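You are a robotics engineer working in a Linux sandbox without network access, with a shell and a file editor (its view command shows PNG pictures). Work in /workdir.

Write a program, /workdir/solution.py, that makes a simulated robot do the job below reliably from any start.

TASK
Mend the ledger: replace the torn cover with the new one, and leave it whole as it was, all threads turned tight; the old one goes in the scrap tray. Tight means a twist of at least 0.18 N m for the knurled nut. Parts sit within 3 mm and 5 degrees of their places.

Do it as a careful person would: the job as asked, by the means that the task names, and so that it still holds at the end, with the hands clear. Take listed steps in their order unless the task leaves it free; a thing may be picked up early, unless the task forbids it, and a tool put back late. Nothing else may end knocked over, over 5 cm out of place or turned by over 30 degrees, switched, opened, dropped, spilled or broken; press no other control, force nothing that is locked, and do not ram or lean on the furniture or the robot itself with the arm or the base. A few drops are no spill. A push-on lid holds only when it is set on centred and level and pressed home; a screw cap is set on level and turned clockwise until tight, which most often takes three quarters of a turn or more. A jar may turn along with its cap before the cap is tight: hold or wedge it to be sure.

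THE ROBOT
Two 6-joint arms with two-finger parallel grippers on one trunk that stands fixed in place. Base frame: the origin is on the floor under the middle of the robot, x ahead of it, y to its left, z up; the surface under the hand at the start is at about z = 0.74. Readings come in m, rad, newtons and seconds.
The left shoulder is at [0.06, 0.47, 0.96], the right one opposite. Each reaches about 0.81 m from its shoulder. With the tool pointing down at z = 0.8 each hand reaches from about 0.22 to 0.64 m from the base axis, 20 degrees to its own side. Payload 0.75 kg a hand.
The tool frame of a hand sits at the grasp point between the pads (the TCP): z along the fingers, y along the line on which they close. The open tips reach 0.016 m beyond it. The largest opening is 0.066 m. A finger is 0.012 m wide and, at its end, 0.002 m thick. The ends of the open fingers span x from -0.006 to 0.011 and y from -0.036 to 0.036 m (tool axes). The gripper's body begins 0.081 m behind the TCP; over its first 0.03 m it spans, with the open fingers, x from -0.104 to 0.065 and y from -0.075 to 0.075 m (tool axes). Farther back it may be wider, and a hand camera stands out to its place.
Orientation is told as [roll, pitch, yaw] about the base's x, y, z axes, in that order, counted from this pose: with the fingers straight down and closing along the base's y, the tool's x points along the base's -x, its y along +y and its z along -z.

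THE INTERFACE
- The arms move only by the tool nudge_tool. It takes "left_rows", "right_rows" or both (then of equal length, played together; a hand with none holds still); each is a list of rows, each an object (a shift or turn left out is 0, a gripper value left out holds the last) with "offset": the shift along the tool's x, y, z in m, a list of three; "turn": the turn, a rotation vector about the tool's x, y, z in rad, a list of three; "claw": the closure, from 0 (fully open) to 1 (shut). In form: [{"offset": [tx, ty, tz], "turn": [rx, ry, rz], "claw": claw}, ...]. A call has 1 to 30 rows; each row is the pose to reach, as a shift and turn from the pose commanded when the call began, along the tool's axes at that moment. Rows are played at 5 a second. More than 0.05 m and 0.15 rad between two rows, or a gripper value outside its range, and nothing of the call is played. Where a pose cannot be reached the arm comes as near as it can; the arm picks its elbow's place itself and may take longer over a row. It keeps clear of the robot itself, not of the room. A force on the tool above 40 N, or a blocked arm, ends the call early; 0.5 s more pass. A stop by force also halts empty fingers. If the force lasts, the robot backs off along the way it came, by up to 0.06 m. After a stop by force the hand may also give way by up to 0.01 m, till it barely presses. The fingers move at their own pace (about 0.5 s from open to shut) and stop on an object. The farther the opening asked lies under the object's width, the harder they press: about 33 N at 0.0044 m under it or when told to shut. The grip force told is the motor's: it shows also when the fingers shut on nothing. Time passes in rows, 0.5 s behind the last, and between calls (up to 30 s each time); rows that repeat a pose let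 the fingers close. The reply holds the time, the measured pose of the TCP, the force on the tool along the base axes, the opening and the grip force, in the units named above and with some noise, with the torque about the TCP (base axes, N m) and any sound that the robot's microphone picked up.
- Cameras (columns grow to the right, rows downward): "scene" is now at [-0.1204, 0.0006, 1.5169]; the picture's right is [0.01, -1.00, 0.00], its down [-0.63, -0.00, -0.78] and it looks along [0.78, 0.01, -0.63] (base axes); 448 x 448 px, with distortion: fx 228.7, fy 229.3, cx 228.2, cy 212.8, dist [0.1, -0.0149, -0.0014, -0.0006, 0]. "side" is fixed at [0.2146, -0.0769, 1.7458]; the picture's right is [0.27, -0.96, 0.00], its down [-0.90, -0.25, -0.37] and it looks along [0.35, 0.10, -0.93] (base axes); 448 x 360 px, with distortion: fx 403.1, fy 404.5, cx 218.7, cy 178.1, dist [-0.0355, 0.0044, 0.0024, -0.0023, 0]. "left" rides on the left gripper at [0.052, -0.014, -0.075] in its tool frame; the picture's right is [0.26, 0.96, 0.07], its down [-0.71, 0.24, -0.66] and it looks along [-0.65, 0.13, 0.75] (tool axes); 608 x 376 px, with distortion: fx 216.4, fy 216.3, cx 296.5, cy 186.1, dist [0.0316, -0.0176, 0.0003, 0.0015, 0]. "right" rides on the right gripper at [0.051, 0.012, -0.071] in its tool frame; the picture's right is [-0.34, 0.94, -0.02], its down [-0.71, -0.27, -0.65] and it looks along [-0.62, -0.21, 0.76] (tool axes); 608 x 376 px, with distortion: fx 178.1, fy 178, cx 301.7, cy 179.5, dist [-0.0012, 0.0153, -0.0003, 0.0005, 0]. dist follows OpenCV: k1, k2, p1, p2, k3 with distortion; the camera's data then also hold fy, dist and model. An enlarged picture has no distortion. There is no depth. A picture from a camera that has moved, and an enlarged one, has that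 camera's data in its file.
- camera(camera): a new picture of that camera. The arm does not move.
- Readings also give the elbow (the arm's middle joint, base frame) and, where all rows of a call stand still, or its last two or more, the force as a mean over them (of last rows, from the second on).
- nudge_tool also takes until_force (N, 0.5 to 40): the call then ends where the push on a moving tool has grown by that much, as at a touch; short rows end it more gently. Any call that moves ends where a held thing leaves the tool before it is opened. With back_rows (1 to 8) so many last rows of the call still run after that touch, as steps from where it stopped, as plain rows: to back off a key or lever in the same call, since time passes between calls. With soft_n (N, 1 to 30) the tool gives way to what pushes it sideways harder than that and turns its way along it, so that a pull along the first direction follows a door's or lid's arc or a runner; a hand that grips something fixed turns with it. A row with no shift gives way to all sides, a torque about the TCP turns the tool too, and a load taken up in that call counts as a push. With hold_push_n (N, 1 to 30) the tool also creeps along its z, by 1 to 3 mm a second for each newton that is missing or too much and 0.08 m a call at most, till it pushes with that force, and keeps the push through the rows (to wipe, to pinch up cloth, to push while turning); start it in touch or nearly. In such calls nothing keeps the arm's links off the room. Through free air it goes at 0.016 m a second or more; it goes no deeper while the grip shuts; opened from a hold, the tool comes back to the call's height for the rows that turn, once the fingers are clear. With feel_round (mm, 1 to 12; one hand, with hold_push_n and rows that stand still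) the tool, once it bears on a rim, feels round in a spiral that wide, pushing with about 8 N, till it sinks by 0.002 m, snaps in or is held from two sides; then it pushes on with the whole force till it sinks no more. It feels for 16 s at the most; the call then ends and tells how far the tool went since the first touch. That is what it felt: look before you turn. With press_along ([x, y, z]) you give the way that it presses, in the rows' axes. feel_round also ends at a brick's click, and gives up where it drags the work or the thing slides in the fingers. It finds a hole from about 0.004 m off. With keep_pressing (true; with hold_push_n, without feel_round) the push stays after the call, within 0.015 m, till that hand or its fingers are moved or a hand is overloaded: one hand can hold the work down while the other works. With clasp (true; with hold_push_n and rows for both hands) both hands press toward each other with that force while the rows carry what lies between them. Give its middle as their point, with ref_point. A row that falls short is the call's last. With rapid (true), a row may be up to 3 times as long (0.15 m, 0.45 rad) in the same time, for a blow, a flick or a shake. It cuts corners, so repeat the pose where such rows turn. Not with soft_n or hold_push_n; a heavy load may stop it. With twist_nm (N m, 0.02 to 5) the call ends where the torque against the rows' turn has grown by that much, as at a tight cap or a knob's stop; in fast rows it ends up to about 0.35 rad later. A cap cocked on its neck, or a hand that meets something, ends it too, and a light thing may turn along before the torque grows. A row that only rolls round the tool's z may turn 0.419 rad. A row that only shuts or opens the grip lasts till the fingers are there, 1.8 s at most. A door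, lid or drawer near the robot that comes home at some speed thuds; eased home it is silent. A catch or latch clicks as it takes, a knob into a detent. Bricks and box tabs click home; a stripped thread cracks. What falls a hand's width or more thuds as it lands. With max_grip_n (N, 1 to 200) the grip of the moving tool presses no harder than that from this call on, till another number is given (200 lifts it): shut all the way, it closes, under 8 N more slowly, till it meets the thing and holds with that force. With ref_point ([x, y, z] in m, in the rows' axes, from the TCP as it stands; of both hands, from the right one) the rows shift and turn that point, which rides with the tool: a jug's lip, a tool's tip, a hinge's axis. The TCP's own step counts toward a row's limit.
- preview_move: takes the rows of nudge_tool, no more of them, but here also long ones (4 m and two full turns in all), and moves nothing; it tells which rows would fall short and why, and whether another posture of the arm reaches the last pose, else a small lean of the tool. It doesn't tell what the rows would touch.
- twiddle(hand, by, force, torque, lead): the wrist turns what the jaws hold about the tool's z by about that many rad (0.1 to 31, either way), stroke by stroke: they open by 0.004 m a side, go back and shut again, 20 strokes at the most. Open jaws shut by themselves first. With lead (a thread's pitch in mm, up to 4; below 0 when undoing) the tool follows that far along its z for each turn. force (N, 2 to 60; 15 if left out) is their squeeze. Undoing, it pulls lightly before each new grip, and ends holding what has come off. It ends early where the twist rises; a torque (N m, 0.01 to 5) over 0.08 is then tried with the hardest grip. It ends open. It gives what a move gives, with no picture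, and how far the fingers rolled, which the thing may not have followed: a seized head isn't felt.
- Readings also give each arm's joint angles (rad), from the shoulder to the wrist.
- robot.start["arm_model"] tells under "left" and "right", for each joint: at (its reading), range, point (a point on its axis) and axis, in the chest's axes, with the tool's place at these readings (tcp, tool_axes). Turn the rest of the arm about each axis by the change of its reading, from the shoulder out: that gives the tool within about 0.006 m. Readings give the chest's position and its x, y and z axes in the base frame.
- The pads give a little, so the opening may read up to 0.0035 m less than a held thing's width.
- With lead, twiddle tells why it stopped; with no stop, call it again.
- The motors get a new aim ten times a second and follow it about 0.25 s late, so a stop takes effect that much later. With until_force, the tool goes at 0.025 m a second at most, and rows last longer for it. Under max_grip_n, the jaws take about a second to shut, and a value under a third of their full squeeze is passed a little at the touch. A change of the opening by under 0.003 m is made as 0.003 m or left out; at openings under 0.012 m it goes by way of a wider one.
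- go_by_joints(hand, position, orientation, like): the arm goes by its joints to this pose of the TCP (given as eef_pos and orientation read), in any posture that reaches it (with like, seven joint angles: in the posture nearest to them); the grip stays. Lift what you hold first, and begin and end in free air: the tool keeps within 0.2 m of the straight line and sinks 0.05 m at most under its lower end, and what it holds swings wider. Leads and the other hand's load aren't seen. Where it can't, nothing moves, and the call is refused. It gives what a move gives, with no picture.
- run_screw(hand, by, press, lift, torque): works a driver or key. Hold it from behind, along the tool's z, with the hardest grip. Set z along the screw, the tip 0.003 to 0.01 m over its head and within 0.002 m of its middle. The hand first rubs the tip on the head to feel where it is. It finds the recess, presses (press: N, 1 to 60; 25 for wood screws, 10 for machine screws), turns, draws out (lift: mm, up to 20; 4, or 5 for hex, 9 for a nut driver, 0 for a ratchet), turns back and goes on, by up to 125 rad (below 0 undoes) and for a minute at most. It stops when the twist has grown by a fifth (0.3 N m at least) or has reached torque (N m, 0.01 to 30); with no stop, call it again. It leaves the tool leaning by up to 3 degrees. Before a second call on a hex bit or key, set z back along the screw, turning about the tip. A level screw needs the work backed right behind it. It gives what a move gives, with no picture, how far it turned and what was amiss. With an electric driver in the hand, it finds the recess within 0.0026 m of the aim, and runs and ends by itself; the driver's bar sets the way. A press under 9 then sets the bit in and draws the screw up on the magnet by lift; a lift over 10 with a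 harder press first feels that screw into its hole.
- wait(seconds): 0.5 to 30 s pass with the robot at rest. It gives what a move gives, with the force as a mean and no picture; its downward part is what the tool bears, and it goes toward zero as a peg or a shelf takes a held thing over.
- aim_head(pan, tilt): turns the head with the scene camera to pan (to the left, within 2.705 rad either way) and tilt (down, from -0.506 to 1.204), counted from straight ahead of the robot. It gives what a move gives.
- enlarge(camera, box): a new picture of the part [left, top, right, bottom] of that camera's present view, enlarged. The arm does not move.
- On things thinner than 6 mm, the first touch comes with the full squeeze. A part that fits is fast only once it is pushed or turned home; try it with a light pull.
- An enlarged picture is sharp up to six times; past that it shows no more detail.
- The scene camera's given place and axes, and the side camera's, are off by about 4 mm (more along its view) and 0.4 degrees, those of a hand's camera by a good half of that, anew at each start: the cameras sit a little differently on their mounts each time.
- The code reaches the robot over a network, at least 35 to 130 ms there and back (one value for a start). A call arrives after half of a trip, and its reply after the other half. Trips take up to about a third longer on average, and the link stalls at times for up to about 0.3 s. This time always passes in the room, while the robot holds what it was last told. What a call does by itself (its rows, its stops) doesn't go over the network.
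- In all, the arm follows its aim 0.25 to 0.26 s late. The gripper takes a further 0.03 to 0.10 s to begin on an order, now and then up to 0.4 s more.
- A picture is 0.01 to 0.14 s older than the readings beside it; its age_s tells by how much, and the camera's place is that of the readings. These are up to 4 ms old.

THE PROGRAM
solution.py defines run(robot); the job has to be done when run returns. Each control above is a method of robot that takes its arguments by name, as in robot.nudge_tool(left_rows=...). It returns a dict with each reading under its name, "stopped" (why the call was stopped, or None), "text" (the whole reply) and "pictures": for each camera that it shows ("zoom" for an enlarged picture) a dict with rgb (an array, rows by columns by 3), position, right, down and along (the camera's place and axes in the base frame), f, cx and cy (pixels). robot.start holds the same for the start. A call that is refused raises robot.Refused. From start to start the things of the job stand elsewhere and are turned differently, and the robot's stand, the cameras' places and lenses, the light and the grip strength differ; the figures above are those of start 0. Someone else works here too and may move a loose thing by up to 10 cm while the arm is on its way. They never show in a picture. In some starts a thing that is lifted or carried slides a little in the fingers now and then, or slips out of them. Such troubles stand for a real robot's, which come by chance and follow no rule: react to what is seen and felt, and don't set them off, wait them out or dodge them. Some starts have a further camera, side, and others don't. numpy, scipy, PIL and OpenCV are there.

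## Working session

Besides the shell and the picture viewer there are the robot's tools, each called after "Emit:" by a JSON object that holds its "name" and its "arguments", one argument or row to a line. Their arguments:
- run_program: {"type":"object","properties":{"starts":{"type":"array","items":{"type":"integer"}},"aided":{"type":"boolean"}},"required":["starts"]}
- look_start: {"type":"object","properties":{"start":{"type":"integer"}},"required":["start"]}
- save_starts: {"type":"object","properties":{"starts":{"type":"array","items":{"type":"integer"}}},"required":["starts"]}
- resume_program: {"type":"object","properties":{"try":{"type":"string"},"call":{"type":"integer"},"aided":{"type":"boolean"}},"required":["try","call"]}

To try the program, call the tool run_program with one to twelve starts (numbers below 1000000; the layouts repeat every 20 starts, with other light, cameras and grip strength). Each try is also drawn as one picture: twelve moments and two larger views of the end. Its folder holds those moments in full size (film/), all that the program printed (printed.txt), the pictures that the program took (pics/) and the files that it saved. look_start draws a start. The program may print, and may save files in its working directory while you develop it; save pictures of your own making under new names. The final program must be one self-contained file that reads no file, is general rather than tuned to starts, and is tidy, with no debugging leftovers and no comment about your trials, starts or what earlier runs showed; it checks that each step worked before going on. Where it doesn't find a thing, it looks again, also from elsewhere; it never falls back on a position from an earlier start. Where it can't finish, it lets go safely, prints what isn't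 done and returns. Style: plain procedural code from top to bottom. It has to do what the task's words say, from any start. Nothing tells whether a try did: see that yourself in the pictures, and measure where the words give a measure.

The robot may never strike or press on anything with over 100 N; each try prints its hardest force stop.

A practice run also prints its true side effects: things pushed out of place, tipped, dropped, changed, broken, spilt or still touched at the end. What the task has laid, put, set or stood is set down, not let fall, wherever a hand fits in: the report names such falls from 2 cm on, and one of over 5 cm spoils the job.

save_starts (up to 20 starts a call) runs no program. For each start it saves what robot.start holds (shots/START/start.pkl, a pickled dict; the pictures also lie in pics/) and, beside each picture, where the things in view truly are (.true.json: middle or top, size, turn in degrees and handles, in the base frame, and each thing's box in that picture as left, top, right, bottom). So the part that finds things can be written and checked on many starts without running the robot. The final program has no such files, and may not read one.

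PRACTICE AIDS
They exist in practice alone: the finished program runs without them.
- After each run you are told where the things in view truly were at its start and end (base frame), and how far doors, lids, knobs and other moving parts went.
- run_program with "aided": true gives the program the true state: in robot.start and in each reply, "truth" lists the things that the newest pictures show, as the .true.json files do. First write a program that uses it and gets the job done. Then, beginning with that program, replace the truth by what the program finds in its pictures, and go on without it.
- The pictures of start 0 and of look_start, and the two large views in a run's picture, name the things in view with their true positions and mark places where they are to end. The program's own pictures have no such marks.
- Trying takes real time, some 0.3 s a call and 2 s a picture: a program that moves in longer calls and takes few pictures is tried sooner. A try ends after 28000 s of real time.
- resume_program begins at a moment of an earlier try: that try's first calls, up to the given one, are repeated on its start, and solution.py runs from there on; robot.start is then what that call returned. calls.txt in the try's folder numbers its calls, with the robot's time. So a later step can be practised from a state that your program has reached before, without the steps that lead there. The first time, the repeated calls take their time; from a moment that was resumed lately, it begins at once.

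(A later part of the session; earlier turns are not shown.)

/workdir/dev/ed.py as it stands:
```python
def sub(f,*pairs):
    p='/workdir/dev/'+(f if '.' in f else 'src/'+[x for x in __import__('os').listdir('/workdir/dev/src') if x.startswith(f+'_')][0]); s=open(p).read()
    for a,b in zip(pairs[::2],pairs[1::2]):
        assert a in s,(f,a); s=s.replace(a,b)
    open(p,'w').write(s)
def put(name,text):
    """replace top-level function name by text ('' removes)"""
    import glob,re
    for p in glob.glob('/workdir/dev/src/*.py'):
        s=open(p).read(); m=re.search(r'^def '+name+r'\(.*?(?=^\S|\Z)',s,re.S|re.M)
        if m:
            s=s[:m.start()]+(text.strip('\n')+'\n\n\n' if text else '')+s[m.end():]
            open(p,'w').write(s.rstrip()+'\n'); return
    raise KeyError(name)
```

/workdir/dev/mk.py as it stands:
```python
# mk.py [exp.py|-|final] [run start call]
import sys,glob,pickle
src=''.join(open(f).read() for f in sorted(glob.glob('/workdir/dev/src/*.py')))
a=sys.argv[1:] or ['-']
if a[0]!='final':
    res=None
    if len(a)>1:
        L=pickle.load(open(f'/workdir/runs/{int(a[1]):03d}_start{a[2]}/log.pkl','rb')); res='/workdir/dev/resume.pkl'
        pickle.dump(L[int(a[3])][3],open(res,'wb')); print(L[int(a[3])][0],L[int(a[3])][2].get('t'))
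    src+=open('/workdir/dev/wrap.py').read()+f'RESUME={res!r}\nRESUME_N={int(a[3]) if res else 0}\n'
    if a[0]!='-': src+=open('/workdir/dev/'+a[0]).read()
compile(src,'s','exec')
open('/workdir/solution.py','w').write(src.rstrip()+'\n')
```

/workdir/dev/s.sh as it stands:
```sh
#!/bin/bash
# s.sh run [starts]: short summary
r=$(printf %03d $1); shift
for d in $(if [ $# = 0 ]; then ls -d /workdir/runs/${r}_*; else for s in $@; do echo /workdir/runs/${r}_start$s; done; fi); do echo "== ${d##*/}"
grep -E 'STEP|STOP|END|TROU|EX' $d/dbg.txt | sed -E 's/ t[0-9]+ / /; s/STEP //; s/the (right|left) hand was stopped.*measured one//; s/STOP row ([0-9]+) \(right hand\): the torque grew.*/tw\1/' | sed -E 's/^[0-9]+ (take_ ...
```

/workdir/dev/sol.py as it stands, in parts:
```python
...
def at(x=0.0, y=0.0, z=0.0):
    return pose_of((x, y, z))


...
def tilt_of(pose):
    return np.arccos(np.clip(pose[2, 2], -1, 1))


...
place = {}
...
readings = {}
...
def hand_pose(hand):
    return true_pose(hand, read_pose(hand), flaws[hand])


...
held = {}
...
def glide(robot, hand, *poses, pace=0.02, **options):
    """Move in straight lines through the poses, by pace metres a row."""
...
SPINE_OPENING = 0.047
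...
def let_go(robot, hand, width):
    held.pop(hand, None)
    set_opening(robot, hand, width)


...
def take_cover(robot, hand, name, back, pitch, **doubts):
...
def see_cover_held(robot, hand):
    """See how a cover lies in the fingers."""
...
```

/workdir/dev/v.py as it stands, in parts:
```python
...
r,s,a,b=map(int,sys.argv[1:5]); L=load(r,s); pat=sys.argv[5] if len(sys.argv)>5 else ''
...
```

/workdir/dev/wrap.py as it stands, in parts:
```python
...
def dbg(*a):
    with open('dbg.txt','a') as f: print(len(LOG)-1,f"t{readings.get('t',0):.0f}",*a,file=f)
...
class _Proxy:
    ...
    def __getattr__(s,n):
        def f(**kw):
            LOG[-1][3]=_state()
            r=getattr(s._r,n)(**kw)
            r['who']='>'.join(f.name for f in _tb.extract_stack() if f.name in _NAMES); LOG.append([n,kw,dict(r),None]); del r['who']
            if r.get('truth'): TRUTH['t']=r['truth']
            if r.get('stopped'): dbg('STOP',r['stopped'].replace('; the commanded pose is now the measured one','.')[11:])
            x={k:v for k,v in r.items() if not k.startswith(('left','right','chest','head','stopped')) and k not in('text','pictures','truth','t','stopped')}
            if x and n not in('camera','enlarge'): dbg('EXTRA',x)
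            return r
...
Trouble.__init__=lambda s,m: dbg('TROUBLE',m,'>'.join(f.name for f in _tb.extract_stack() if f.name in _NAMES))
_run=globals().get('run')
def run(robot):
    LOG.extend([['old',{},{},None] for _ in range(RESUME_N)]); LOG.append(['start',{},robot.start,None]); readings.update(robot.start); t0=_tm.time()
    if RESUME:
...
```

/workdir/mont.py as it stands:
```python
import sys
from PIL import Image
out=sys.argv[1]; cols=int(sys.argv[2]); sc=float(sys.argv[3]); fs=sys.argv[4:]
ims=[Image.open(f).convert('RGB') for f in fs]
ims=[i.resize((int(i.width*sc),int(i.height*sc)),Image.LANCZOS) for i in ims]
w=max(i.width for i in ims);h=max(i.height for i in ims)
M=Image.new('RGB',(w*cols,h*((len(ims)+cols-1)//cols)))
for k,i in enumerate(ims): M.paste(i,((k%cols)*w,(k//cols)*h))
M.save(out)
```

Emit:
{"name": "run_program", "arguments": {
  "starts": [0,14,5,4,12,18],
  "aided": true
}}

```text
start 0: the program ran to its end; ended at 645 s after 527 calls; force stops 0; side effects: none; picture: runs/028_start0/film.png
truly, at the start (base frame, m): back board middle [0.547, -0.125, 0.772], turned -79.0 degrees; page section middle [0.547, -0.127, 0.751], turned -79.0 degrees; page section middle [0.547, -0.127, 0.76], turned -79.0 degrees; page section middle [0.547, -0.126, 0.77], turned -79.0 degrees; new cover middle [0.577, -0.276, 0.748], turned -85.0 degrees; knurled nut middle [0.495, -0.201, 0.801], turned -79.0 degrees; knurled nut middle [0.623, -0.177, 0.802], turned -144.0 degrees; torn cover middle [0.547, -0.125, 0.783], turned -79.0 degrees; scrap tray top [0.544, 0.266, 0.743], turned -95.0 degrees
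truly, at the end (base frame, m): back board middle [0.504, -0.14, 0.769], turned -100.0 degrees; page section middle [0.503, -0.141, 0.749], turned -100.0 degrees; page section middle [0.503, -0.141, 0.758], turned -100.0 degrees; page section middle [0.503, -0.141, 0.768], turned -100.0 degrees; new cover middle [0.577, -0.365, 0.748], turned -86.0 degrees; knurled nut middle [0.426, -0.496, 0.748], turned 151.0 degrees; knurled nut middle [0.558, -0.517, 0.748], turned 93.0 degrees; torn cover middle [0.542, 0.25, 0.752], turned 86.0 degrees; scrap tray top [0.544, 0.266, 0.743], turned -95.0 degrees; scrap tray middle [0.544, 0.266, 0.756], turned -95.0 degrees; guide card middle [0.465, 0.54, 0.795], turned -90.0 degrees; guide card middle [0.465, 0.577, 0.795], turned -90.0 degrees; guide card middle [0.465, 0.615, 0.795], turned -90.0 degrees; guide card middle [0.465, 0.652, 0.795], turned -90.0 degrees; guide stand middle [0.465, 0.654, 0.753], turned -90.0 degrees; guide card middle [0.465, 0.69, 0.795], turned -90.0 degrees
Setback: the torn cover isn't where it was
Setback: the fingers don't have the torn cover
Setback: the torn cover isn't where it was
Setback: the fingers don't have the torn cover
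Setback: the fingers don't have the torn cover
Setback: the torn cover isn't where it was
Not done: scrapping the torn cover, fitting the new cover, screwing the first nut tight, screwing the second nut tight, putting the ledger back in its place

start 14: the program ran to its end; ended at 696 s after 551 calls; force stops 0; side effects: none; picture: runs/028_start14/film.png
truly, at the start (base frame, m): back board middle [0.423, -0.015, 0.779], turned -103.0 degrees; page section middle [0.423, -0.016, 0.76], turned -103.0 degrees; page section middle [0.423, -0.016, 0.769], turned -103.0 degrees; page section middle [0.423, -0.016, 0.777], turned -103.0 degrees; new cover middle [0.457, -0.093, 0.756], turned -92.0 degrees; knurled nut middle [0.353, -0.059, 0.805], turned 12.0 degrees; knurled nut middle [0.466, -0.085, 0.803], turned -103.0 degrees; torn cover middle [0.423, -0.015, 0.789], turned -103.0 degrees; scrap tray top [0.554, 0.241, 0.753], turned -112.0 degrees; scrap tray middle [0.554, 0.241, 0.767], turned -112.0 degrees
truly, at the end (base frame, m): back board middle [0.423, -0.019, 0.775], turned -100.0 degrees; page section middle [0.422, -0.019, 0.757], turned -100.0 degrees; page section middle [0.422, -0.019, 0.765], turned -100.0 degrees; page section middle [0.422, -0.019, 0.774], turned -100.0 degrees; new cover middle [0.457, -0.225, 0.756], turned -92.0 degrees; knurled nut middle [0.391, -0.364, 0.756], turned -99.0 degrees; knurled nut middle [0.473, -0.357, 0.756], turned 178.0 degrees; torn cover middle [0.548, 0.23, 0.76], turned 68.0 degrees; scrap tray top [0.554, 0.241, 0.753], turned -112.0 degrees; guide card middle [0.502, 0.645, 0.802], turned -94.0 degrees; guide card middle [0.505, 0.681, 0.802], turned -94.0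 degrees; guide card middle [0.507, 0.717, 0.802], turned -94.0 degrees; guide card middle [0.51, 0.753, 0.802], turned -94.0 degrees; guide card middle [0.513, 0.789, 0.802], turned -94.0 degrees; guide stand middle [0.51, 0.755, 0.762], turned -94.0 degrees
Setback: the fingers don't have the torn cover
Setback: the torn cover isn't where it was
Setback: the fingers don't have the torn cover
Setback: the fingers don't have the torn cover
Setback: the fingers don't have the torn cover
Setback: the fingers don't have the torn cover
Not done: scrapping the torn cover, fitting the new cover, screwing the first nut tight, screwing the second nut tight, putting the ledger back in its place

start 5: the program ran to its end; ended at 1127 s after 812 calls; force stops 0; side effects: none; picture: runs/028_start5/film.png
truly, at the start (base frame, m): back board middle [0.462, -0.11, 0.765], turned -84.0 degrees; page section middle [0.462, -0.111, 0.744], turned -84.0 degrees; page section middle [0.462, -0.111, 0.754], turned -84.0 degrees; page section middle [0.462, -0.111, 0.763], turned -84.0 degrees; new cover middle [0.495, -0.151, 0.74], turned -89.0 degrees; knurled nut middle [0.405, -0.181, 0.794], turned 179.0 degrees; knurled nut middle [0.532, -0.168, 0.792], turned -84.0 degrees; torn cover middle [0.462, -0.11, 0.776], turned -84.0 degrees; scrap tray top [0.462, 0.22, 0.736], turned -72.0 degrees; scrap tray middle [0.462, 0.22, 0.75], turned -72.0 degrees
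truly, at the end (base frame, m): back board middle [0.461, -0.108, 0.761], turned -83.0 degrees; page section middle [0.462, -0.11, 0.74], turned -83.0 degrees; page section middle [0.462, -0.11, 0.75], turned -84.0 degrees; page section middle [0.462, -0.11, 0.759], turned -84.0 degrees; new cover middle [0.461, -0.109, 0.772], turned -83.0 degrees; knurled nut middle [0.405, -0.18, 0.788], turned 149.0 degrees; knurled nut middle [0.532, -0.166, 0.788], turned -99.0 degrees; torn cover middle [0.464, 0.212, 0.744], turned 109.0 degrees; scrap tray top [0.462, 0.22, 0.736], turned -72.0 degrees; guide card middle [0.356, 0.624, 0.786], turned -84.0 degrees; guide card middle [0.352, 0.661, 0.786], turned -84.0 degrees; guide card middle [0.348, 0.698, 0.786], turned -84.0 degrees; guide card middle [0.345, 0.734, 0.786], turned -84.0 degrees; guide card middle [0.341, 0.771, 0.786], turned -84.0 degrees; guide stand middle [0.345, 0.736, 0.745], turned -84.0 degrees; guide card middle [0.337, 0.808, 0.786], turned -84.0 degrees
Setback: the torn cover has shifted in the fingers
Setback: the right hand was stopped: stopped in row 8 (right hand): the held thing left the tool; the commanded pose is now the measured one
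Setback: the right hand was stopped: stopped in row 6 (right hand): the held thing left the tool; the commanded pose is now the measured one
Setback: the right hand was stopped: stopped in row 6 (right hand): the held thing left the tool; the commanded pose is now the measured one
Setback: the fingers don't have the new cover
Setback: the right hand was stopped: stopped in row 16 (right hand): the held thing left the tool; the commanded pose is now the measured one

start 4: the program ran to its end; ended at 1145 s after 771 calls; force stops 0; side effects: none; picture: runs/028_start4/film.png
truly, at the start (base frame, m): back board middle [0.414, -0.066, 0.775], turned -82.0 degrees; page section middle [0.415, -0.067, 0.756], turned -82.0 degrees; page section middle [0.415, -0.067, 0.765], turned -82.0 degrees; new cover middle [0.452, -0.14, 0.751], turned -73.0 degrees; knurled nut middle [0.362, -0.135, 0.803], turned -74.0 degrees; knurled nut middle [0.483, -0.119, 0.803], turned -148.0 degrees; torn cover middle [0.414, -0.066, 0.786], turned -82.0 degrees; scrap tray top [0.434, 0.426, 0.748], turned -62.0 degrees; scrap tray middle [0.434, 0.426, 0.762], turned -62.0 degrees
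truly, at the end (base frame, m): back board middle [0.417, -0.066, 0.771], turned -82.0 degrees; page section middle [0.417, -0.067, 0.752], turned -82.0 degrees; page section middle [0.417, -0.067, 0.761], turned -82.0 degrees; page section middle [0.417, -0.067, 0.77], turned -82.0 degrees; new cover middle [0.417, -0.066, 0.782], turned -82.0 degrees; knurled nut middle [0.365, -0.136, 0.797], turned 134.0 degrees; knurled nut middle [0.487, -0.119, 0.797], turned 78.0 degrees; torn cover middle [0.425, 0.41, 0.756], turned 118.0 degrees; scrap tray top [0.434, 0.426, 0.748], turned -62.0 degrees; guide card middle [0.32, 0.692, 0.795], turned -84.0 degrees; guide card middle [0.316, 0.726, 0.795], turned -84.0 degrees; scrap tray middle [0.434, 0.426, 0.762], turned -62.0 degrees; guide card middle [0.313, 0.761, 0.795], turned -84.0 degrees; grooved shelf middle [0.469, -0.602, 0.764], turned -82.0 degrees; guide card middle [0.309, 0.795, 0.795], turned -84.0 degrees; guide stand middle [0.309, 0.797, 0.756], turned -84.0 degrees
Setback: the first post's tip isn't where it should be
Setback: the first post's tip isn't where it should be
Setback: the right hand was stopped: stopped in row 13 (right hand): the held thing left the tool; the commanded pose is now the measured one

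start 12: the program ran to its end; ended at 1341 s after 869 calls; force stops 2, the hardest at 40 N; side effects: none; picture: runs/028_start12/film.png
truly, at the start (base frame, m): back board middle [0.453, -0.012, 0.767], turned -103.0 degrees; page section middle [0.452, -0.013, 0.748], turned -103.0 degrees; page section middle [0.452, -0.013, 0.757], turned -103.0 degrees; page section middle [0.452, -0.013, 0.765], turned -103.0 degrees; new cover middle [0.408, -0.293, 0.748], turned -93.0 degrees; knurled nut middle [0.38, -0.057, 0.792], turned -103.0 degrees; knurled nut middle [0.497, -0.085, 0.793], turned -158.0 degrees; torn cover middle [0.453, -0.012, 0.777], turned -103.0 degrees; scrap tray top [0.511, 0.241, 0.744], turned -98.0 degrees; scrap tray middle [0.511, 0.241, 0.759], turned -98.0 degrees
truly, at the end (base frame, m): back board middle [0.453, 0.023, 0.767], turned -101.0 degrees; page section middle [0.453, 0.022, 0.748], turned -100.0 degrees; page section middle [0.452, 0.022, 0.757], turned -101.0 degrees; page section middle [0.452, 0.022, 0.765], turned -101.0 degrees; new cover middle [0.453, 0.023, 0.777], turned -101.0 degrees; knurled nut middle [0.382, -0.025, 0.792], turned -69.0 degrees; knurled nut middle [0.5, -0.048, 0.792], turned -39.0 degrees; torn cover middle [0.51, 0.237, 0.752], turned 82.0 degrees; scrap tray top [0.511, 0.241, 0.744], turned -98.0 degrees; guide card middle [0.382, 0.578, 0.797], turned -93.0 degrees; guide card middle [0.384, 0.617, 0.797], turned -93.0 degrees; guide card middle [0.386, 0.656, 0.797], turned -93.0 degrees; leaflet middle [0.799, -0.004, 0.871], turned -94.0 degrees; guide card middle [0.388, 0.695, 0.797], turned -93.0 degrees; scrap tray middle [0.511, 0.241,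 0.759], turned -98.0 degrees; guide card middle [0.39, 0.734, 0.797], turned -93.0 degrees
Setback: the right hand was stopped: stopped in row 13 (right hand): the held thing left the tool; the commanded pose is now the measured one
Setback: the right hand was stopped: stopped in row 16 (right hand): the held thing left the tool; the commanded pose is now the measured one
Setback: the right hand was stopped: stopped in row 16 (right hand): the held thing left the tool; the commanded pose is now the measured one
Setback: the right hand was stopped: stopped in row 13 (right hand): the held thing left the tool; the commanded pose is now the measured one
Setback: the right hand was stopped: stopped in row 16 (right hand): the held thing left the tool; the commanded pose is now the measured one
Setback: the right hand was stopped: stopped in row 18 (right hand): the held thing left the tool; the commanded pose is now the measured one
Setback: the right hand was stopped: stopped in row 2 (right hand): the force on the tool passed its limit at 40 N (the readings are from after the stop); the commanded pose is now the measured one
Setback: the right hand was stopped: stopped in row 7 (right hand): the force on the tool passed its limit at 40 N (the readings are from after the stop); the commanded pose is now the measured one
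Not done: screwing the second nut tight, putting the ledger back in its place

start 18: the program ran to its end; ended at 1174 s after 747 calls; force stops 0; side effects: none; picture: runs/028_start18/film.png
truly, at the start (base frame, m): back board middle [0.478, -0.204, 0.763], turned -116.0 degrees; page section middle [0.477, -0.206, 0.744], turned -116.0 degrees; page section middle [0.477, -0.205, 0.753], turned -116.0 degrees; page section middle [0.477, -0.205, 0.762], turned -116.0 degrees; new cover middle [0.51, -0.333, 0.74], turned -120.0 degrees; knurled nut middle [0.395, -0.233, 0.792], turned -116.0 degrees; knurled nut middle [0.507, -0.286, 0.793], turned 131.0 degrees; torn cover middle [0.478, -0.203, 0.774], turned -116.0 degrees; scrap tray top [0.465, 0.159, 0.736], turned -119.0 degrees; scrap tray middle [0.465, 0.159, 0.749], turned -119.0 degrees; partition middle [0.474, -0.743, 0.815], turned -96.0 degrees
truly, at the end (base frame, m): back board middle [0.463, -0.212, 0.76], turned -120.0 degrees; page section middle [0.462, -0.212, 0.74], turned -120.0 degrees; page section middle [0.462, -0.212, 0.749], turned -120.0 degrees; page section middle [0.463, -0.212, 0.758], turned -120.0 degrees; new cover middle [0.464, -0.212, 0.771], turned -120.0 degrees; knurled nut middle [0.378, -0.235, 0.786], turned 173.0 degrees; knurled nut middle [0.486, -0.297, 0.786], turned 146.0 degrees; torn cover middle [0.463, 0.155, 0.744], turned 60.0 degrees; scrap tray top [0.465, 0.159, 0.736], turned -119.0 degrees; guide card middle [0.402, 0.512, 0.787], turned -96.0 degrees; guide card middle [0.406, 0.549, 0.787], turned -96.0 degrees; guide card middle [0.409, 0.586, 0.787], turned -96.0 degrees; guide card middle [0.413, 0.624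, 0.787], turned -96.0 degrees; guide card middle [0.417, 0.661, 0.787], turned -96.0 degrees; guide stand middle [0.413, 0.625, 0.745], turned -96.0 degrees; guide card middle [0.42, 0.698, 0.787], turned -96.0 degrees
Setback: the fingers don't have the second nut
Setback: the first nut isn't where it should be
```

```bash
cd /workdir/dev; ./s.sh 28
```

```text
== 028_start0
95 slide_new_cover (0.0, 0.0)|120 shift_ledger [ 488. -195.] -10|take_off nut0|take_off nut0|take_off nut1|take_off nut1|scrap|scrap|395 TROUBLE the torn cover isn't where it was attempt>scrap_torn_cover>lift_cover>take_cover>look|scrap|416 TROUBLE the fingers don't have the torn cover attempt>scrap_torn_cover>lift_cover>take_cover>grip>check_grip|scrap|442 TROUBLE the torn cover isn't where it was attempt>scrap_torn_cover>lift_cover>take_cover>look|scrap|472 TROUBLE the fingers don't have the torn cover attempt>scrap_torn_cover>lift_cover>take_cover>grip>check_grip|scrap|494 TROUBLE the fingers don't have the torn cover attempt>scrap_torn_cover>lift_cover>take_cover>grip>check_grip|scrap|521 TROUBLE the torn cover isn't where it was attempt>scrap_torn_cover>lift_cover>take_cover>look|527 END real 594 cpu 64|
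== 028_start12
90 shift_ledger [419. -84.] -21|take_off nut0|take_off nut0|take_off nut1|take_off nut1|scrap|scrap|fit_new|put_on nut0|486 STOP row 13 (right hand): the held thing left the tool.|486 TROUBLE  attempt>put_on>stroke>roll|put_on nut0|514 tw7|tighten nut0|531 tw18|put_on nut1|625 tw15|tighten nut1|649 STOP row 16 (right hand): the held thing left the tool.|649 TROUBLE  attempt>put_on>stroke>roll|put_on nut1|683 tw13|tighten nut1|706 STOP row 16 (right hand): the held thing left the tool.|706 TROUBLE  attempt>put_on>stroke>roll|put_on nut1|734 tw6|tighten nut1|759 STOP row 13 (right hand): the held thing left the tool.|759 TROUBLE  attempt>put_on>stroke>roll|put_on nut1|787 STOP row 16 (right hand): the held thing left the tool.|787 TROUBLE  attempt>put_on>stroke>roll|put_on nut1|816 STOP row 18 (right hand): the held thing left the tool.|816 TROUBLE  attempt>put_on>stroke>roll|put_on nut1|838 STOP row 2 (right hand): the force on the tool passed its limit at 40 N (the readings are from after the stop).|838 EXTRA {'stops so far': '1, the hardest at 40 N'}|838 TROUBLE  attempt>put_on>reach_nut>settle>creep|839 EXTRA {'stops so far': '1, the hardest at 40 N'}|840 EXTRA {'stops so far': '1, the hardest at 40 N'}|841 EXTRA {'stops so far': '1, the hardest at 40 N'}|put_on nut1|842 EXTRA {'stops so far': '1, the hardest at 40 N'}|843 EXTRA {'stops so far': '1, the hardest at 40 N'}|844 EXTRA {'stops so far': '1, the hardest at 40 N'}|850 EXTRA {'stops so far': '1, the hardest at 40 N'}|851 EXTRA {'stops so far': '1, the hardest at 40 N'}|852 EXTRA {'stops so far': '1, the hardest at 40 N'}|853 EXTRA {'stops so far': '1, the hardest at 40 N'}|855 EXTRA {'stops so far': '1, the hardest at 40 N'}|857 EXTRA {'stops so far': '1, the hardest at 40 N'}|858 EXTRA {'stops so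 far': '1, the hardest at 40 N'}|859 EXTRA {'stops so far': '1, the hardest at 40 N'}|860 STOP row 7 (right hand): the force on the tool passed its limit at 40 N (the readings are from after the stop).|860 EXTRA {'stops so far': '2, the hardest at 40 N'}|860 TROUBLE  attempt>put_on>reach_nut>settle>creep|861 EXTRA {'stops so far': '2, the hardest at 40 N'}|862 EXTRA {'stops so far': '2, the hardest at 40 N'}|863 EXTRA {'stops so far': '2, the hardest at 40 N'}|864 EXTRA {'stops so far': '2, the hardest at 40 N'}|865 EXTRA {'stops so far': '2, the hardest at 40 N'}|866 EXTRA {'stops so far': '2, the hardest at 40 N'}|867 EXTRA {'stops so far': '2, the hardest at 40 N'}|868 EXTRA {'stops so far': '2, the hardest at 40 N'}|869 EXTRA {'stops so far': '2, the hardest at 40 N'}|869 END real 1124 cpu 37|
== 028_start14
93 shift_ledger [425. -66.] -9|116 slide_new_cover (0.0, 0.0)|take_off nut0|take_off nut0|take_off nut1|take_off nut1|scrap|scrap|401 TROUBLE the fingers don't have the torn cover attempt>scrap_torn_cover>lift_cover>take_cover>grip>check_grip|scrap|427 TROUBLE the torn cover isn't where it was attempt>scrap_torn_cover>lift_cover>take_cover>look|scrap|450 TROUBLE the fingers don't have the torn cover attempt>scrap_torn_cover>lift_cover>take_cover>grip>check_grip|scrap|472 TROUBLE the fingers don't have the torn cover attempt>scrap_torn_cover>lift_cover>take_cover>grip>check_grip|scrap|519 TROUBLE the fingers don't have the torn cover attempt>scrap_torn_cover>lift_cover>take_cover>grip>check_grip|scrap|542 TROUBLE the fingers don't have the torn cover attempt>scrap_torn_cover>lift_cover>take_cover>grip>check_grip|551 END real 590 cpu 64|
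== 028_start18
99 slide_new_cover (0.0, 0.0)|take_off nut0|take_off nut0|take_off nut1|277 TROUBLE the fingers don't have the second nut attempt>take_off>unscrew>stroke>check_grip|take_off nut1|take_off nut1|scrap|scrap|fit_new|put_on nut0|501 TROUBLE the first nut isn't where it should be attempt>put_on>set_nut_on>see_brass|put_on nut0|606 tw6|tighten nut0|620 tw15|put_on nut1|718 tw7|tighten nut1|732 tw27|put_ledger|747 END real 1078 cpu 60|
== 028_start4
95 slide_new_cover (0.0, 0.0)|118 slide_new_cover (0.0, 0.0)|take_off nut0|take_off nut0|take_off nut1|take_off nut1|scrap|scrap|fit_new|put_on nut0|433 TROUBLE the first post's tip isn't where it should be attempt>put_on>set_nut_on>see_brass|put_on nut0|464 TROUBLE the first post's tip isn't where it should be attempt>put_on>set_nut_on>see_brass|put_on nut0|559 tw7|tighten nut0|575 tw20|put_on nut1|665 STOP row 13 (right hand): the held thing left the tool.|665 TROUBLE  attempt>put_on>stroke>roll|put_on nut1|692 tw5|tighten nut1|716 tw24|tighten nut1|733 tw13|put_ledger|744 shift_ledger [ 431. -122.] 8|put_ledger|771 END real 1043 cpu 52|
== 028_start5
91 shift_ledger [ 471. -142.] 10|117 slide_new_cover (0.0, 0.0)|140 shift_ledger [ 438. -168.] -1|take_off nut0|take_off nut0|take_off nut1|take_off nut1|scrap|344 TROUBLE the torn cover has shifted in the fingers attempt>scrap_torn_cover>lift_cover>see_cover_held|scrap|scrap|fit_new|418 STOP row 8 (right hand): the held thing left the tool.|418 TROUBLE  attempt>fit_new_cover>lower_new_cover>move_over>glide|fit_new|447 STOP row 6 (right hand): the held thing left the tool.|447 TROUBLE  attempt>fit_new_cover>lower_new_cover>move_over>glide|fit_new|476 STOP row 6 (right hand): the held thing left the tool.|476 TROUBLE  attempt>fit_new_cover>lower_new_cover>move_over>glide|fit_new|507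 TROUBLE the fingers don't have the new cover attempt>fit_new_cover>lower_new_cover>take_cover>grip>check_grip|fit_new|put_on nut0|637 STOP row 16 (right hand): the held thing left the tool.|637 TROUBLE  attempt>put_on>stroke>roll|put_on nut0|662 tw7|tighten nut0|676 tw7|put_on nut1|758 tw30|tighten nut1|775 tw7|put_ledger|786 shift_ledger [ 468. -181.] 6|put_ledger|812 END real 987 cpu 63|
```

```bash
cd /workdir/dev; cat > s.sh <<'E'
#!/bin/bash
# s.sh run [starts]: short summary
r=$(printf %03d $1); shift
for d in $(if [ $# = 0 ]; then ls -d /workdir/runs/${r}_*; else for s in $@; do echo /workdir/runs/${r}_start$s; done; fi); do echo -n "== ${d##*start}: "
grep -E 'STEP (shift|slide|tip_)|STOP|END|TROU|EXC' $d/dbg.txt | sed -E 's/ t[0-9]+ / /; s/STEP ([a-z]+).*/\1/; s/STOP row ([0-9]+) \(right hand\): the torque grew.*/tw\1/; s/STOP row ([0-9]+).*left the tool.*/lost\1/; s/STOP row.*force on.*/FORCE/; s/TROUBLE.*>([a-z_]+>[a-z_]+>[a-z_]+)$/T:\1/' | cut -c1-200 | tr '\n' '|'; echo; done
E
python - <<'E'
from ed import *
sub('wrap.py',"('left','right','chest','head','stopped')","('left','right','chest','head','stop')")
sub('wrap.py',"_run=globals().get('run')","_run=globals().get('run')\ndef print(*a,**k):\n    if 'file' in k or not str(a[0]).startswith('Setback'): __import__('builtins').print(*a,**k)")
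E
cd ../runs; awk '$1>=365 && $1<=396' 028_start0/dbg.txt | cut -c1-110; awk '$1>=400 && $1<=507' 028_start5/dbg.txt | grep -E 'fit new' | cut -c1-110; grep -h -A1 "cal right" 028_start5/dbg.txt | tail -1 | cut -c1-200; cd ../dev; python v.py 28 5 412 418 | cut -c1-150
```

```text
372 t505   fit tray 0.95 152 d [ 1.4 -1.8  0. ] [ 0.   0.  -0.6] -> [534.7 278.5 735.6] 175.0 0.0
372 t505   fit tray 0.95 152 d [-1.4  1.8  0. ] [ 0.   0.  -0.6] -> [534.7 278.5 735.6] -5.0 0.0
372 t505   fit tray 0.95 152 d [ 1.4 -1.8  0. ] [ 0.   0.  -0.6] -> [534.7 278.5 735.6] 175.0 0.0
372 t505   fit tray 0.95 152 d [-1.4  1.8  0. ] [ 0.   0.  -0.6] -> [534.7 278.5 735.6] -5.0 0.0
373 t505   fit torn 0.00 0 d [0. 0. 0.] [0. 0. 0.] -> [542.1 329.  755.6] 175.7 0.0
373 t505   fit torn 0.54 174 d [-3.4  6.9 -3.2] [-2.8 -4.9 -2. ] -> [527.8 185.4 752.4] -6.2 5.6
373 t505   fit torn 0.00 0 d [0. 0. 0.] [0. 0. 0.] -> [542.1 329.  755.6] 175.7 0.0
373 t505   fit torn 0.55 174 d [-3.4  7.  -3.3] [-2.8 -4.9 -2.1] -> [527.9 185.4 752.3] -6.2 5.6
374 t505   fit torn 0.26 26 d [-47.5  25.  -42.9] [-7.3 -3.9 -0.6] -> [ 589.5 -308.8  692.7] -175.4 8.3
374 t505   fit torn 0.01 68 d [-3.   1.7  2. ] [ 0.7 -1.2 -0.1] -> [ 550.  -437.2  737.6] 4.9 1.4
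374 t505   fit torn 0.13 36 d [-0.9  0.7 -0.5] [-0.   0.3 -0.4] -> [ 541.  -288.6  735.1] -175.4 0.3
374 t505   fit torn 0.00 0 d [-0.  0.  0.] [ 0.  0. -0.] -> [ 553.2 -438.6  735.6] 5.0 0.0
375 t505   fit torn 0.00 0 d [0. 0. 0.] [0. 0. 0.] -> [528.  336.  735.6] 175.0 0.0
375 t505   fit torn 0.75 38 d [ 3.   2.4 -1.6] [-1.8  0.2 -0.3] -> [518.  187.5 734. ] -5.3 1.8
375 t505   fit torn 0.00 0 d [0. 0. 0.] [0. 0. 0.] -> [528.  336.  735.6] 175.0 0.0
375 t505   fit torn 0.00 0 d [0. 0. 0.] [0. 0. 0.] -> [514.8 185.4 735.6] -5.0 0.0
376 t505   fit torn 0.25 160 d [-6.5  5.6  7.2] [-8.1 -3.3 -0.9] -> [557.  279.  742.7] -85.7 8.7
376 t505   fit torn 0.01 55 d [ 1.1 -4.8 -8. ] [2.  1.6 0. ] -> [707.3 286.7 727.6] 95.0 2.6
376 t505   fit torn 0.00 20 d [0. 0. 0.] [0. 0. 0.] -> [552.  272.  735.6] -85.0 0.0
376 t505   fit torn 0.00 0 d [0. 0. 0.] [0. 0. 0.] -> [702.6 285.2 735.6] 95.0 0.0
381 t509   fit torn 0.00 0 d [0. 0. 0.] [0. 0. 0.] -> [542.1 329.  755.6] 175.7 0.0
381 t509   fit torn 0.54 164 d [-2.1  8.5  1.4] [-2.7 -4.5 -2.1] -> [529.2 186.8 757. ] -6.3 5.3
381 t509   fit torn 0.00 0 d [0. 0. 0.] [0. 0. 0.] -> [542.1 329.  755.6] 175.7 0.0
381 t509   fit torn 0.48 166 d [-6.6  6.9 -2.9] [ 0.3  0.8 -0.1] -> [524.7 185.6 752.7] -4.4 0.9
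382 t509   fit torn 0.00 0 d [0. 0. 0.] [0. 0. 0.] -> [536.  340.  735.6] 175.0 0.0
382 t509   fit torn 0.00 0 d [0. 0. 0.] [0. 0. 0.] -> [522.8 189.4 735.6] -5.0 0.0
382 t509   fit torn 0.00 0 d [0. 0. 0.] [0. 0. 0.] -> [536.  340.  735.6] 175.0 0.0
382 t509   fit torn 0.00 0 d [0. 0. 0.] [0. 0. 0.] -> [522.8 189.4 735.6] -5.0 0.0
383 t509   fit torn 0.00 0 d [-0.  0.  0.] [0. 0. 0.] -> [500.  308.  735.6] 175.0 0.0
383 t509   fit torn 0.04 81 d [-0.2 -0.1  2.1] [-1.3 -0.2  0.1] -> [486.6 157.2 737.7] -4.9 1.3
383 t509   fit torn 0.00 0 d [-0.  0.  0.] [0. 0. 0.] -> [500.  308.  735.6] 175.0 0.0
383 t509   fit torn 0.13 170 d [-1.4 -0.1  4.2] [-1.4  0.   0.4] -> [485.4 157.4 739.8] -4.6 1.4
384 t509   fit torn 0.16 139 d [-1.8  0.4 -0.8] [ 0.2  0.2 -0.2] -> [424.5 301.7 734.8] -95.2 0.4
384 t509   fit torn 0.28 181 d [-6.5 10.7 13. ] [-0.6  0.1 -0.1] -> [563.5 281.3 748.6] 84.9 0.6
384 t509   fit torn 0.16 138 d [-4.   3.7 -5.7] [ 0.6  1.5 -0.8] -> [428.  303.7 729.9] -95.8 1.6
384 t509   fit torn 0.30 181 d [-4.1  7.5  9.7] [-1.1  0.1 -0.1] -> [566.8 283.4 745.3] 84.9 1.1
389 t514   fit torn 0.35 232 d [-3.   6.3 -8.6] [-0.4 -5.1  2.2] -> [544.6 322.5 747. ] 177.9 5.1
389 t514   fit torn 0.44 174 d [-17.4  -4.7  12.1] [-3.1 -5.3 -2.1] -> [513.  174.8 767.6] -6.3 6.1
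389 t514   fit torn 0.00 0 d [0. 0. 0.] [0. 0. 0.] -> [542.1 329.  755.6] 175.7 0.0
389 t514   fit torn 0.45 174 d [-16.4  -3.5   6.8] [-2.3 -3.3 -1.7] -> [514.1 175.9 762.4] -6.0 4.0
390 t514   fit torn 0.96 24 d [0.3 0.2 0.6] [-0.5  0.2  0.1] -> [ 562.6 -297.3  725.8] -175.6 3.3
390 t514   fit torn 0.95 51 d [ 46.2 -20.9 -59. ] [4.5 0.  2.5] -> [ 625.6 -464.8  668.9] 6.9 5.8
390 t514   fit torn 1.00 24 d [-4.9 -0.6 -3.7] [ 0.1  1.1 -0.4] -> [ 567.4 -296.2  721.2] -176.1 2.3
390 t514   fit torn 0.97 53 d [ 23.8   1.  -26.2] [2.8 1.3 1.6] -> [ 599.7 -444.9  700.4] 6.0 3.7
395 t522   fit torn 0.26 27 d [ 3.2 -3.  -8. ] [ 0.3 -1.4  1.7] -> [ 564.  -293.4  727.6] -174.4 1.5
395 t522   fit torn 0.28 23 d [16.8 -2.3 -4.4] [ 0.2 -0.6  2.1] -> [ 550.5 -295.1  731.1] -174.0 0.7
395 t522 TROUBLE the torn cover isn't where it was attempt>scrap_torn_cover>lift_cover>take_cover>look
413 t536   fit new 0.55 66 d [-1.8  1.1  0.4] [ 0.1 -0.   0. ] -> [ 526.5 -348.9  737.2] 9.0 0.1
428 t552   fit new 0.83 224 d [  4.5 -14.3 -19. ] [-0.3 -0.4  1.1] -> [ 530.2 -358.1  737.8] 9.4 0.5
428 t552   fit new 0.24 208 d [ 40.9 -15.3  46.7] [0.5 0.2 1.1] -> [ 459.4 -188.2  803.5] -170.6 0.5
428 t552   fit new 0.83 224 d [  4.8 -14.4 -19.4] [-0.4 -0.4  1.1] -> [ 530.5 -358.2  737.5] 9.4 0.5
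428 t552   fit new 0.42 194 d [  0.9  -3.9 -16.7] [0.5 0.  0.9] -> [ 500.6 -193.7  740.1] -170.8 0.5
443 t568   fit new 0.54 66 d [-2.   1.2  0.4] [ 0.1 -0.   0.1] -> [ 528.3 -357.4  737.2] 9.5 0.1
457 t583   fit new 0.84 221 d [  1.4  -3.9 -19. ] [-0.3 -0.4  0.2] -> [ 531.1 -360.5  737.8] 9.6 0.5
457 t583   fit new 0.45 188 d [ 0.2 13.5 -5.2] [-5.8  7.5  3.5] -> [ 506.7 -223.4  751.6] -167.4 9.5
457 t583   fit new 0.85 221 d [  1.7  -4.1 -19.4] [-0.4 -0.4  0.2] -> [ 531.4 -360.6  737.4] 9.6 0.6
457 t583   fit new 0.53 182 d [-18.2  29.6 -42.4] [-1.4  2.9  1.3] -> [ 527.4 -236.3  714.4] -169.3 3.3
472 t598   fit new 0.53 66 d [-2.3  1.4  0.2] [ 0. -0.  0.] -> [ 529.  -359.6  737. ] 9.6 0.0
486 t614   fit new 0.84 221 d [  0.5  -1.8 -18.9] [-0.3 -0.4  0. ] -> [ 530.4 -361.5  737.9] 9.5 0.5
486 t614   fit new 0.25 202 d [ 28.8 -16.8  29.9] [-0.8  2.3  1.1] -> [ 474.2 -201.1  786.8] -169.5 2.4
486 t614   fit new 0.84 221 d [  0.8  -2.  -19.3] [-0.3 -0.4  0.1] -> [ 530.8 -361.6  737.5] 9.5 0.5
486 t614   fit new 0.61 194 d [14.5 10.8 -0.6] [ 2.3 -1.7 -0.9] -> [ 492.8 -226.   756.2] -171.5 2.8
501 t629   fit new 0.51 67 d [-2.1  1.1  0.3] [ 0.1 -0.   0. ] -> [ 528.2 -360.7  737.1] 9.5 0.1
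     [-0.8 -0.7  0.4  0.2 -0.7 -0.8 -1.  -0.1 -0.   1.5 -1.7  0.8  0.2 -0.1  0.3 -1.   0.1 -0.8 -0.3 -0.2] 1.0333
    412 TRUE back [433 -98 761 -91   0] new  [ 518 -278  740  -81    0] knur [ 431 -427  739    0    0] knur [ 520 -430  739    0    0] torn [464 212 
414 take_cover>glide r [ 527.2 -350.2  760.8] F [-2  0  3] Mz -0.09 w 46.5 
415 settle>creep r [ 527.8 -348.3  758.8] F [-3  0  3] Mz -0.06 w 46.5 
416 settle>creep r [ 526.6 -348.9  758.9] F [-3 -1  2] Mz 0.13 w 46.5 
417 grip>set_opening r [ 526.5 -349.1  758.7] F [-5  0  0] Mz -0.04 w 33.5 
418 move_over>glide r [ 523.5 -344.6  840.4] F [2 2 1] Mz -0.1 w 0.0 STOP
    418 TRUE new  [ 519 -287  740  -81    0]
```

```bash
cd /workdir/dev; python v.py 28 5 502 507 | grep -v TRUE| cut -c1-150; python v.py 28 5 530 545 | grep -v TRUE | cut -c1-150; awk '($1>=335 && $1<=346) || ($1>=530 && $1<=545)' ../runs/028_start5/dbg.txt | cut -c1-110; cd ..; python mont.py pics/a.png 2 1 runs/028_start5/fits/0501* runs/028_start5/fits/0344* $(ls runs/028_start5/fits/05[34]*new* | head -2)
```

```text
502 take_cover>glide r [ 528.8 -362.3  769.7] F [-6 -2 18] Mz -0.07 w 46.5 
503 settle>creep r [ 530.  -362.1  769.9] F [-15  -4  20] Mz -0.24 w 46.8 
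504 settle>creep r [ 530.4 -362.1  770.1] F [-12  -3  20] Mz -0.29 w 46.8 
505 settle>creep r [ 531.  -362.1  770.2] F [-4 -1 19] Mz -0.31 w 46.8 
506 settle>creep r [ 531.5 -362.   770.5] F [-8 -2 19] Mz -0.17 w 46.8 
507 grip>set_opening r [ 531.3 -362.1  770.2] F [-2  0  0] Mz 0.0 w 0.0 
530 take_cover>set_opening r [ 493.9 -167.1  844.8] F [-2 -1 -1] Mz 0.0 w 46.5 
531 move_over>travel r [ 608.9 -376.1  857.4] F [12  2 -3] Mz -0.12 w 46.5 
532 move_over>glide r [ 610.9 -371.7  827.7] F [2 0 4] Mz -0.08 w 46.5 
535 take_cover>glide r [ 617.4 -369.5  761.8] F [-14  -4   4] Mz -0.03 w 46.5 
536 settle>creep r [ 616.8 -366.6  759.9] F [-7 -2  4] Mz -0.11 w 46.5 
537 grip>set_opening r [ 616.8 -366.4  758.6] F [10  3  0] Mz -0.08 w 33.5 
538 move_over>glide r [ 391.7 -127.9  834.2] F [-5 -6  1] Mz 0.06 w 33.5 
543 lower_new_cover>glide r [ 428.9 -169.   821.5] F [-1  1  2] Mz -0.12 w 33.5 
544 settle>creep r [ 430.9 -169.5  820.5] F [-1 -2  0] Mz 0.05 w 33.5 
545 settle>creep r [ 430.7 -168.5  820.3] F [ 3  4 -4] Mz 0.1 w 33.5 
338 t453   fit torn 0.66 110 d [ 2.8 -0.2 -3.3] [ 0.8 -0.2  0.3] -> [ 430.8 -168.5  770.5] -0.8 0.4
344 t462   fit torn 0.47 84 d [ 1.5 -0.4 -0.6] [ 0.5 -0.8  0.3] -> [ 430.9 -169.8  806.5] -0.9 0.3
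344 t462   fit torn 0.21 84 d [-3.2 -7.7  1.2] [-3.2 -0.1 -5.6] -> [ 426.  -176.9  808.4] -6.8 3.5
344 t462 TROUBLE the torn cover has shifted in the fingers attempt>scrap_torn_cover>lift_cover>see_cover_held
534 t667   fit new 0.56 63 d [-3.3  2.4  0.2] [-0.  -0.  -0.1] -> [ 617.1 -367.4  737. ] 11.7 0.0
540 t680   fit new 0.96 62 d [ 0.   1.2 -0.1] [ 0.1 -0.   0. ] -> [ 391.8 -127.8  812.4] -1.0 0.3
542 t681   fit post0 0.75 10 d [ 0.2 -0.8 -0.1] [0. 0. 0.] -> [ 367.2 -167.3  785.3] 0.0 0.0
```

View /workdir/pics/a.png

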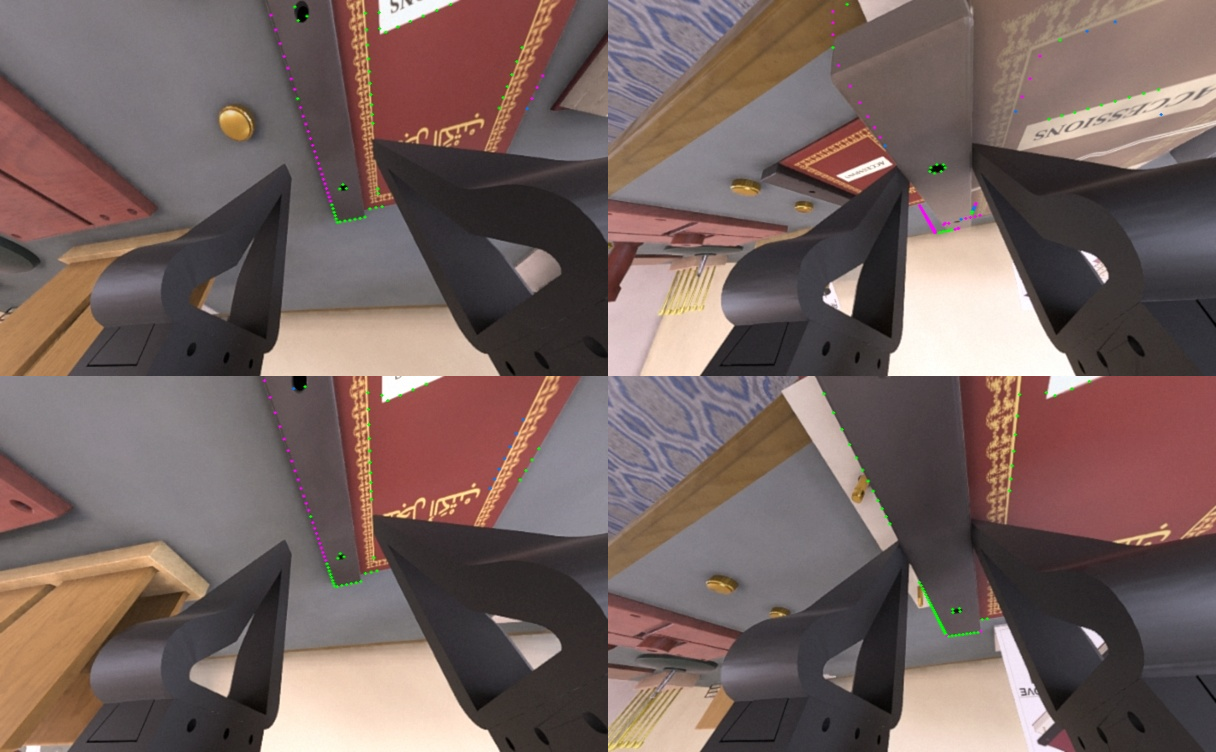

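```bash
cd /workdir/dev; cat > x7.py <<'E'
def experiment(robot):
    for pace in (0.016,0.016,0.016,0.016,0.016,0.016,0.005,0.005,0.016,0.016):
      try:
        seen=place['new']; take_cover(robot,'right','new',0,0); h0=hand_pose('right'); seen=h0@held['right'][1]
        glide(robot,'right',at(z=0.08)@h0,at(0,0.03,0.08)@h0,pace=pace); see_cover_held(robot,'right')
        dbg('RES',pace,(held['right'][1][:3,3]*1e3).round(1),np.degrees(tilt_of(place['new'])).round(1),readings['right_grasp_force'])
        glide(robot,'right',at(z=0.02)@h0,h0,pace=0.01)
      except Trouble: dbg('RES',pace,'lost',readings['text'][-200:].split('measured one')[-1])
      let_go(robot,'right',SPINE_OPENING); place['new']=seen
E
python mk.py x7.py 28 5 408; python v.py 28 12 600 650 'stroke>roll|tighten>roll' | cut -c1-130
```

```text
enlarge None
    600 TRUE back [ 439  -22  767 -113    0] new  [ 439  -22  777 -113    0] knur [360 -54 792   0   0] knur [ 470 -101  796    0 
604 stroke>roll r [ 465.9 -107.6  806.4] F [1 0 0] Mz 0.18 w 25.0 
610 stroke>roll r [ 466.1 -107.6  806.4] F [2 1 0] Mz 0.14 w 25.0 
615 stroke>roll r [ 465.7 -109.   805.5] F [-4 -4  0] Mz 0.13 w 25.3 
616 stroke>roll r [ 464.9 -108.4  805.5] F [3 3 0] Mz 0.12 w 25.2 
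620 stroke>roll r [ 464.5 -111.1  805.2] F [-5 -5 -1] Mz 0.14 w 25.3 
    620 TRUE knur [ 467 -104  793    0    0]
621 stroke>roll r [ 463.4 -110.2  805.1] F [-1 -3  1] Mz 0.17 w 25.3 
625 stroke>roll r [ 464.8 -105.8  805.1] F [-4 -5  0] Mz -0.18 w 25.0 STOP
    625 TRUE new  [ 438  -25  777 -114    0]
643 tighten>roll r [ 465.2 -108.6  801.2] F [2 0 0] Mz 0.46 w 24.4 
    643 TRUE back [ 437  -25  767 -115    0] knur [357 -54 792   0   0]
644 tighten>roll r [ 465.2 -108.6  801.2] F [1 0 0] Mz 0.58 w 24.4 
649 stroke>roll r [ 469.1 -112.1  803.9] F [ 1 -1 -1] Mz 0.12 w 0.0 STOP
    649 TRUE back [ 442  -13  767 -111    0] new  [ 442  -13  777 -111    0] knur [364 -48 792   0   0] knur [476 -91 792   0   0]
```

Emit:
{"name": "resume_program", "arguments": {
  "try": "028_start5",
  "call": 408,
  "aided": true
}}

```text
start 5: the program ran to its end; ended at 713 s after 131 calls; force stops 0; side effects: none; picture: runs/029_start5/film.png
truly, at the start (base frame, m): back board middle [0.462, -0.11, 0.765], turned -84.0 degrees; page section middle [0.462, -0.111, 0.744], turned -84.0 degrees; page section middle [0.462, -0.111, 0.754], turned -84.0 degrees; page section middle [0.462, -0.111, 0.763], turned -84.0 degrees; new cover middle [0.495, -0.151, 0.74], turned -89.0 degrees; knurled nut middle [0.405, -0.181, 0.794], turned 179.0 degrees; knurled nut middle [0.532, -0.168, 0.792], turned -84.0 degrees; torn cover middle [0.462, -0.11, 0.776], turned -84.0 degrees; scrap tray top [0.462, 0.22, 0.736], turned -72.0 degrees; scrap tray middle [0.462, 0.22, 0.75], turned -72.0 degrees
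truly, at the end (base frame, m): back board middle [0.433, -0.098, 0.761], turned -91.0 degrees; page section middle [0.433, -0.1, 0.74], turned -91.0 degrees; page section middle [0.433, -0.099, 0.75], turned -91.0 degrees; page section middle [0.433, -0.099, 0.759], turned -91.0 degrees; new cover middle [0.508, -0.291, 0.74], turned -80.0 degrees; knurled nut middle [0.431, -0.427, 0.739], turned 74.0 degrees; knurled nut middle [0.52, -0.43, 0.739], turned -166.0 degrees; torn cover middle [0.464, 0.212, 0.744], turned 109.0 degrees; scrap tray top [0.462, 0.22, 0.736], turned -72.0 degrees; guide card middle [0.356, 0.624, 0.786], turned -84.0 degrees; partition middle [0.673, -0.598, 0.813], turned -84.0 degrees; guide card middle [0.352, 0.661, 0.786], turned -84.0 degrees; guide card middle [0.348, 0.698, 0.786], turned -84.0 degrees; partition middle [0.717, -0.594, 0.813], turned -84.0 degrees; guide card middle [0.345, 0.734, 0.786], turned -84.0 degrees; partition stand middle [0.702, -0.66, 0.744], turned -84.0 degrees
```

```bash
cd /workdir; grep -E 'RES|STOP' runs/029*/dbg.txt | cut -c1-170
```

```text
420 t541 STOP row 8 (right hand): the held thing left the tool.
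420 t544 RES 0.016 lost 
431 t556 STOP row 6 (right hand): the held thing left the tool.
431 t558 RES 0.016 lost 
442 t571 STOP row 6 (right hand): the held thing left the tool.
442 t573 RES 0.016 lost 
455 t589 RES 0.016 [-0.9  0.2 20.1] 0.4 30.0
469 t608 RES 0.016 [-0.4  0.3 21.6] 0.1 29.7
483 t628 RES 0.016 [-0.3 -0.  21.2] 0.2 29.8
497 t651 RES 0.005 [-1.2  0.3 21.3] 0.1 29.8
510 t669 STOP row 13 (right hand): the held thing left the tool.
510 t672 RES 0.005 lost 
523 t688 RES 0.016 [ 0.4  0.3 20.8] 0.2 30.2
537 t708 RES 0.016 [ 0.5  0.4 21.4] 0.2 29.9
```

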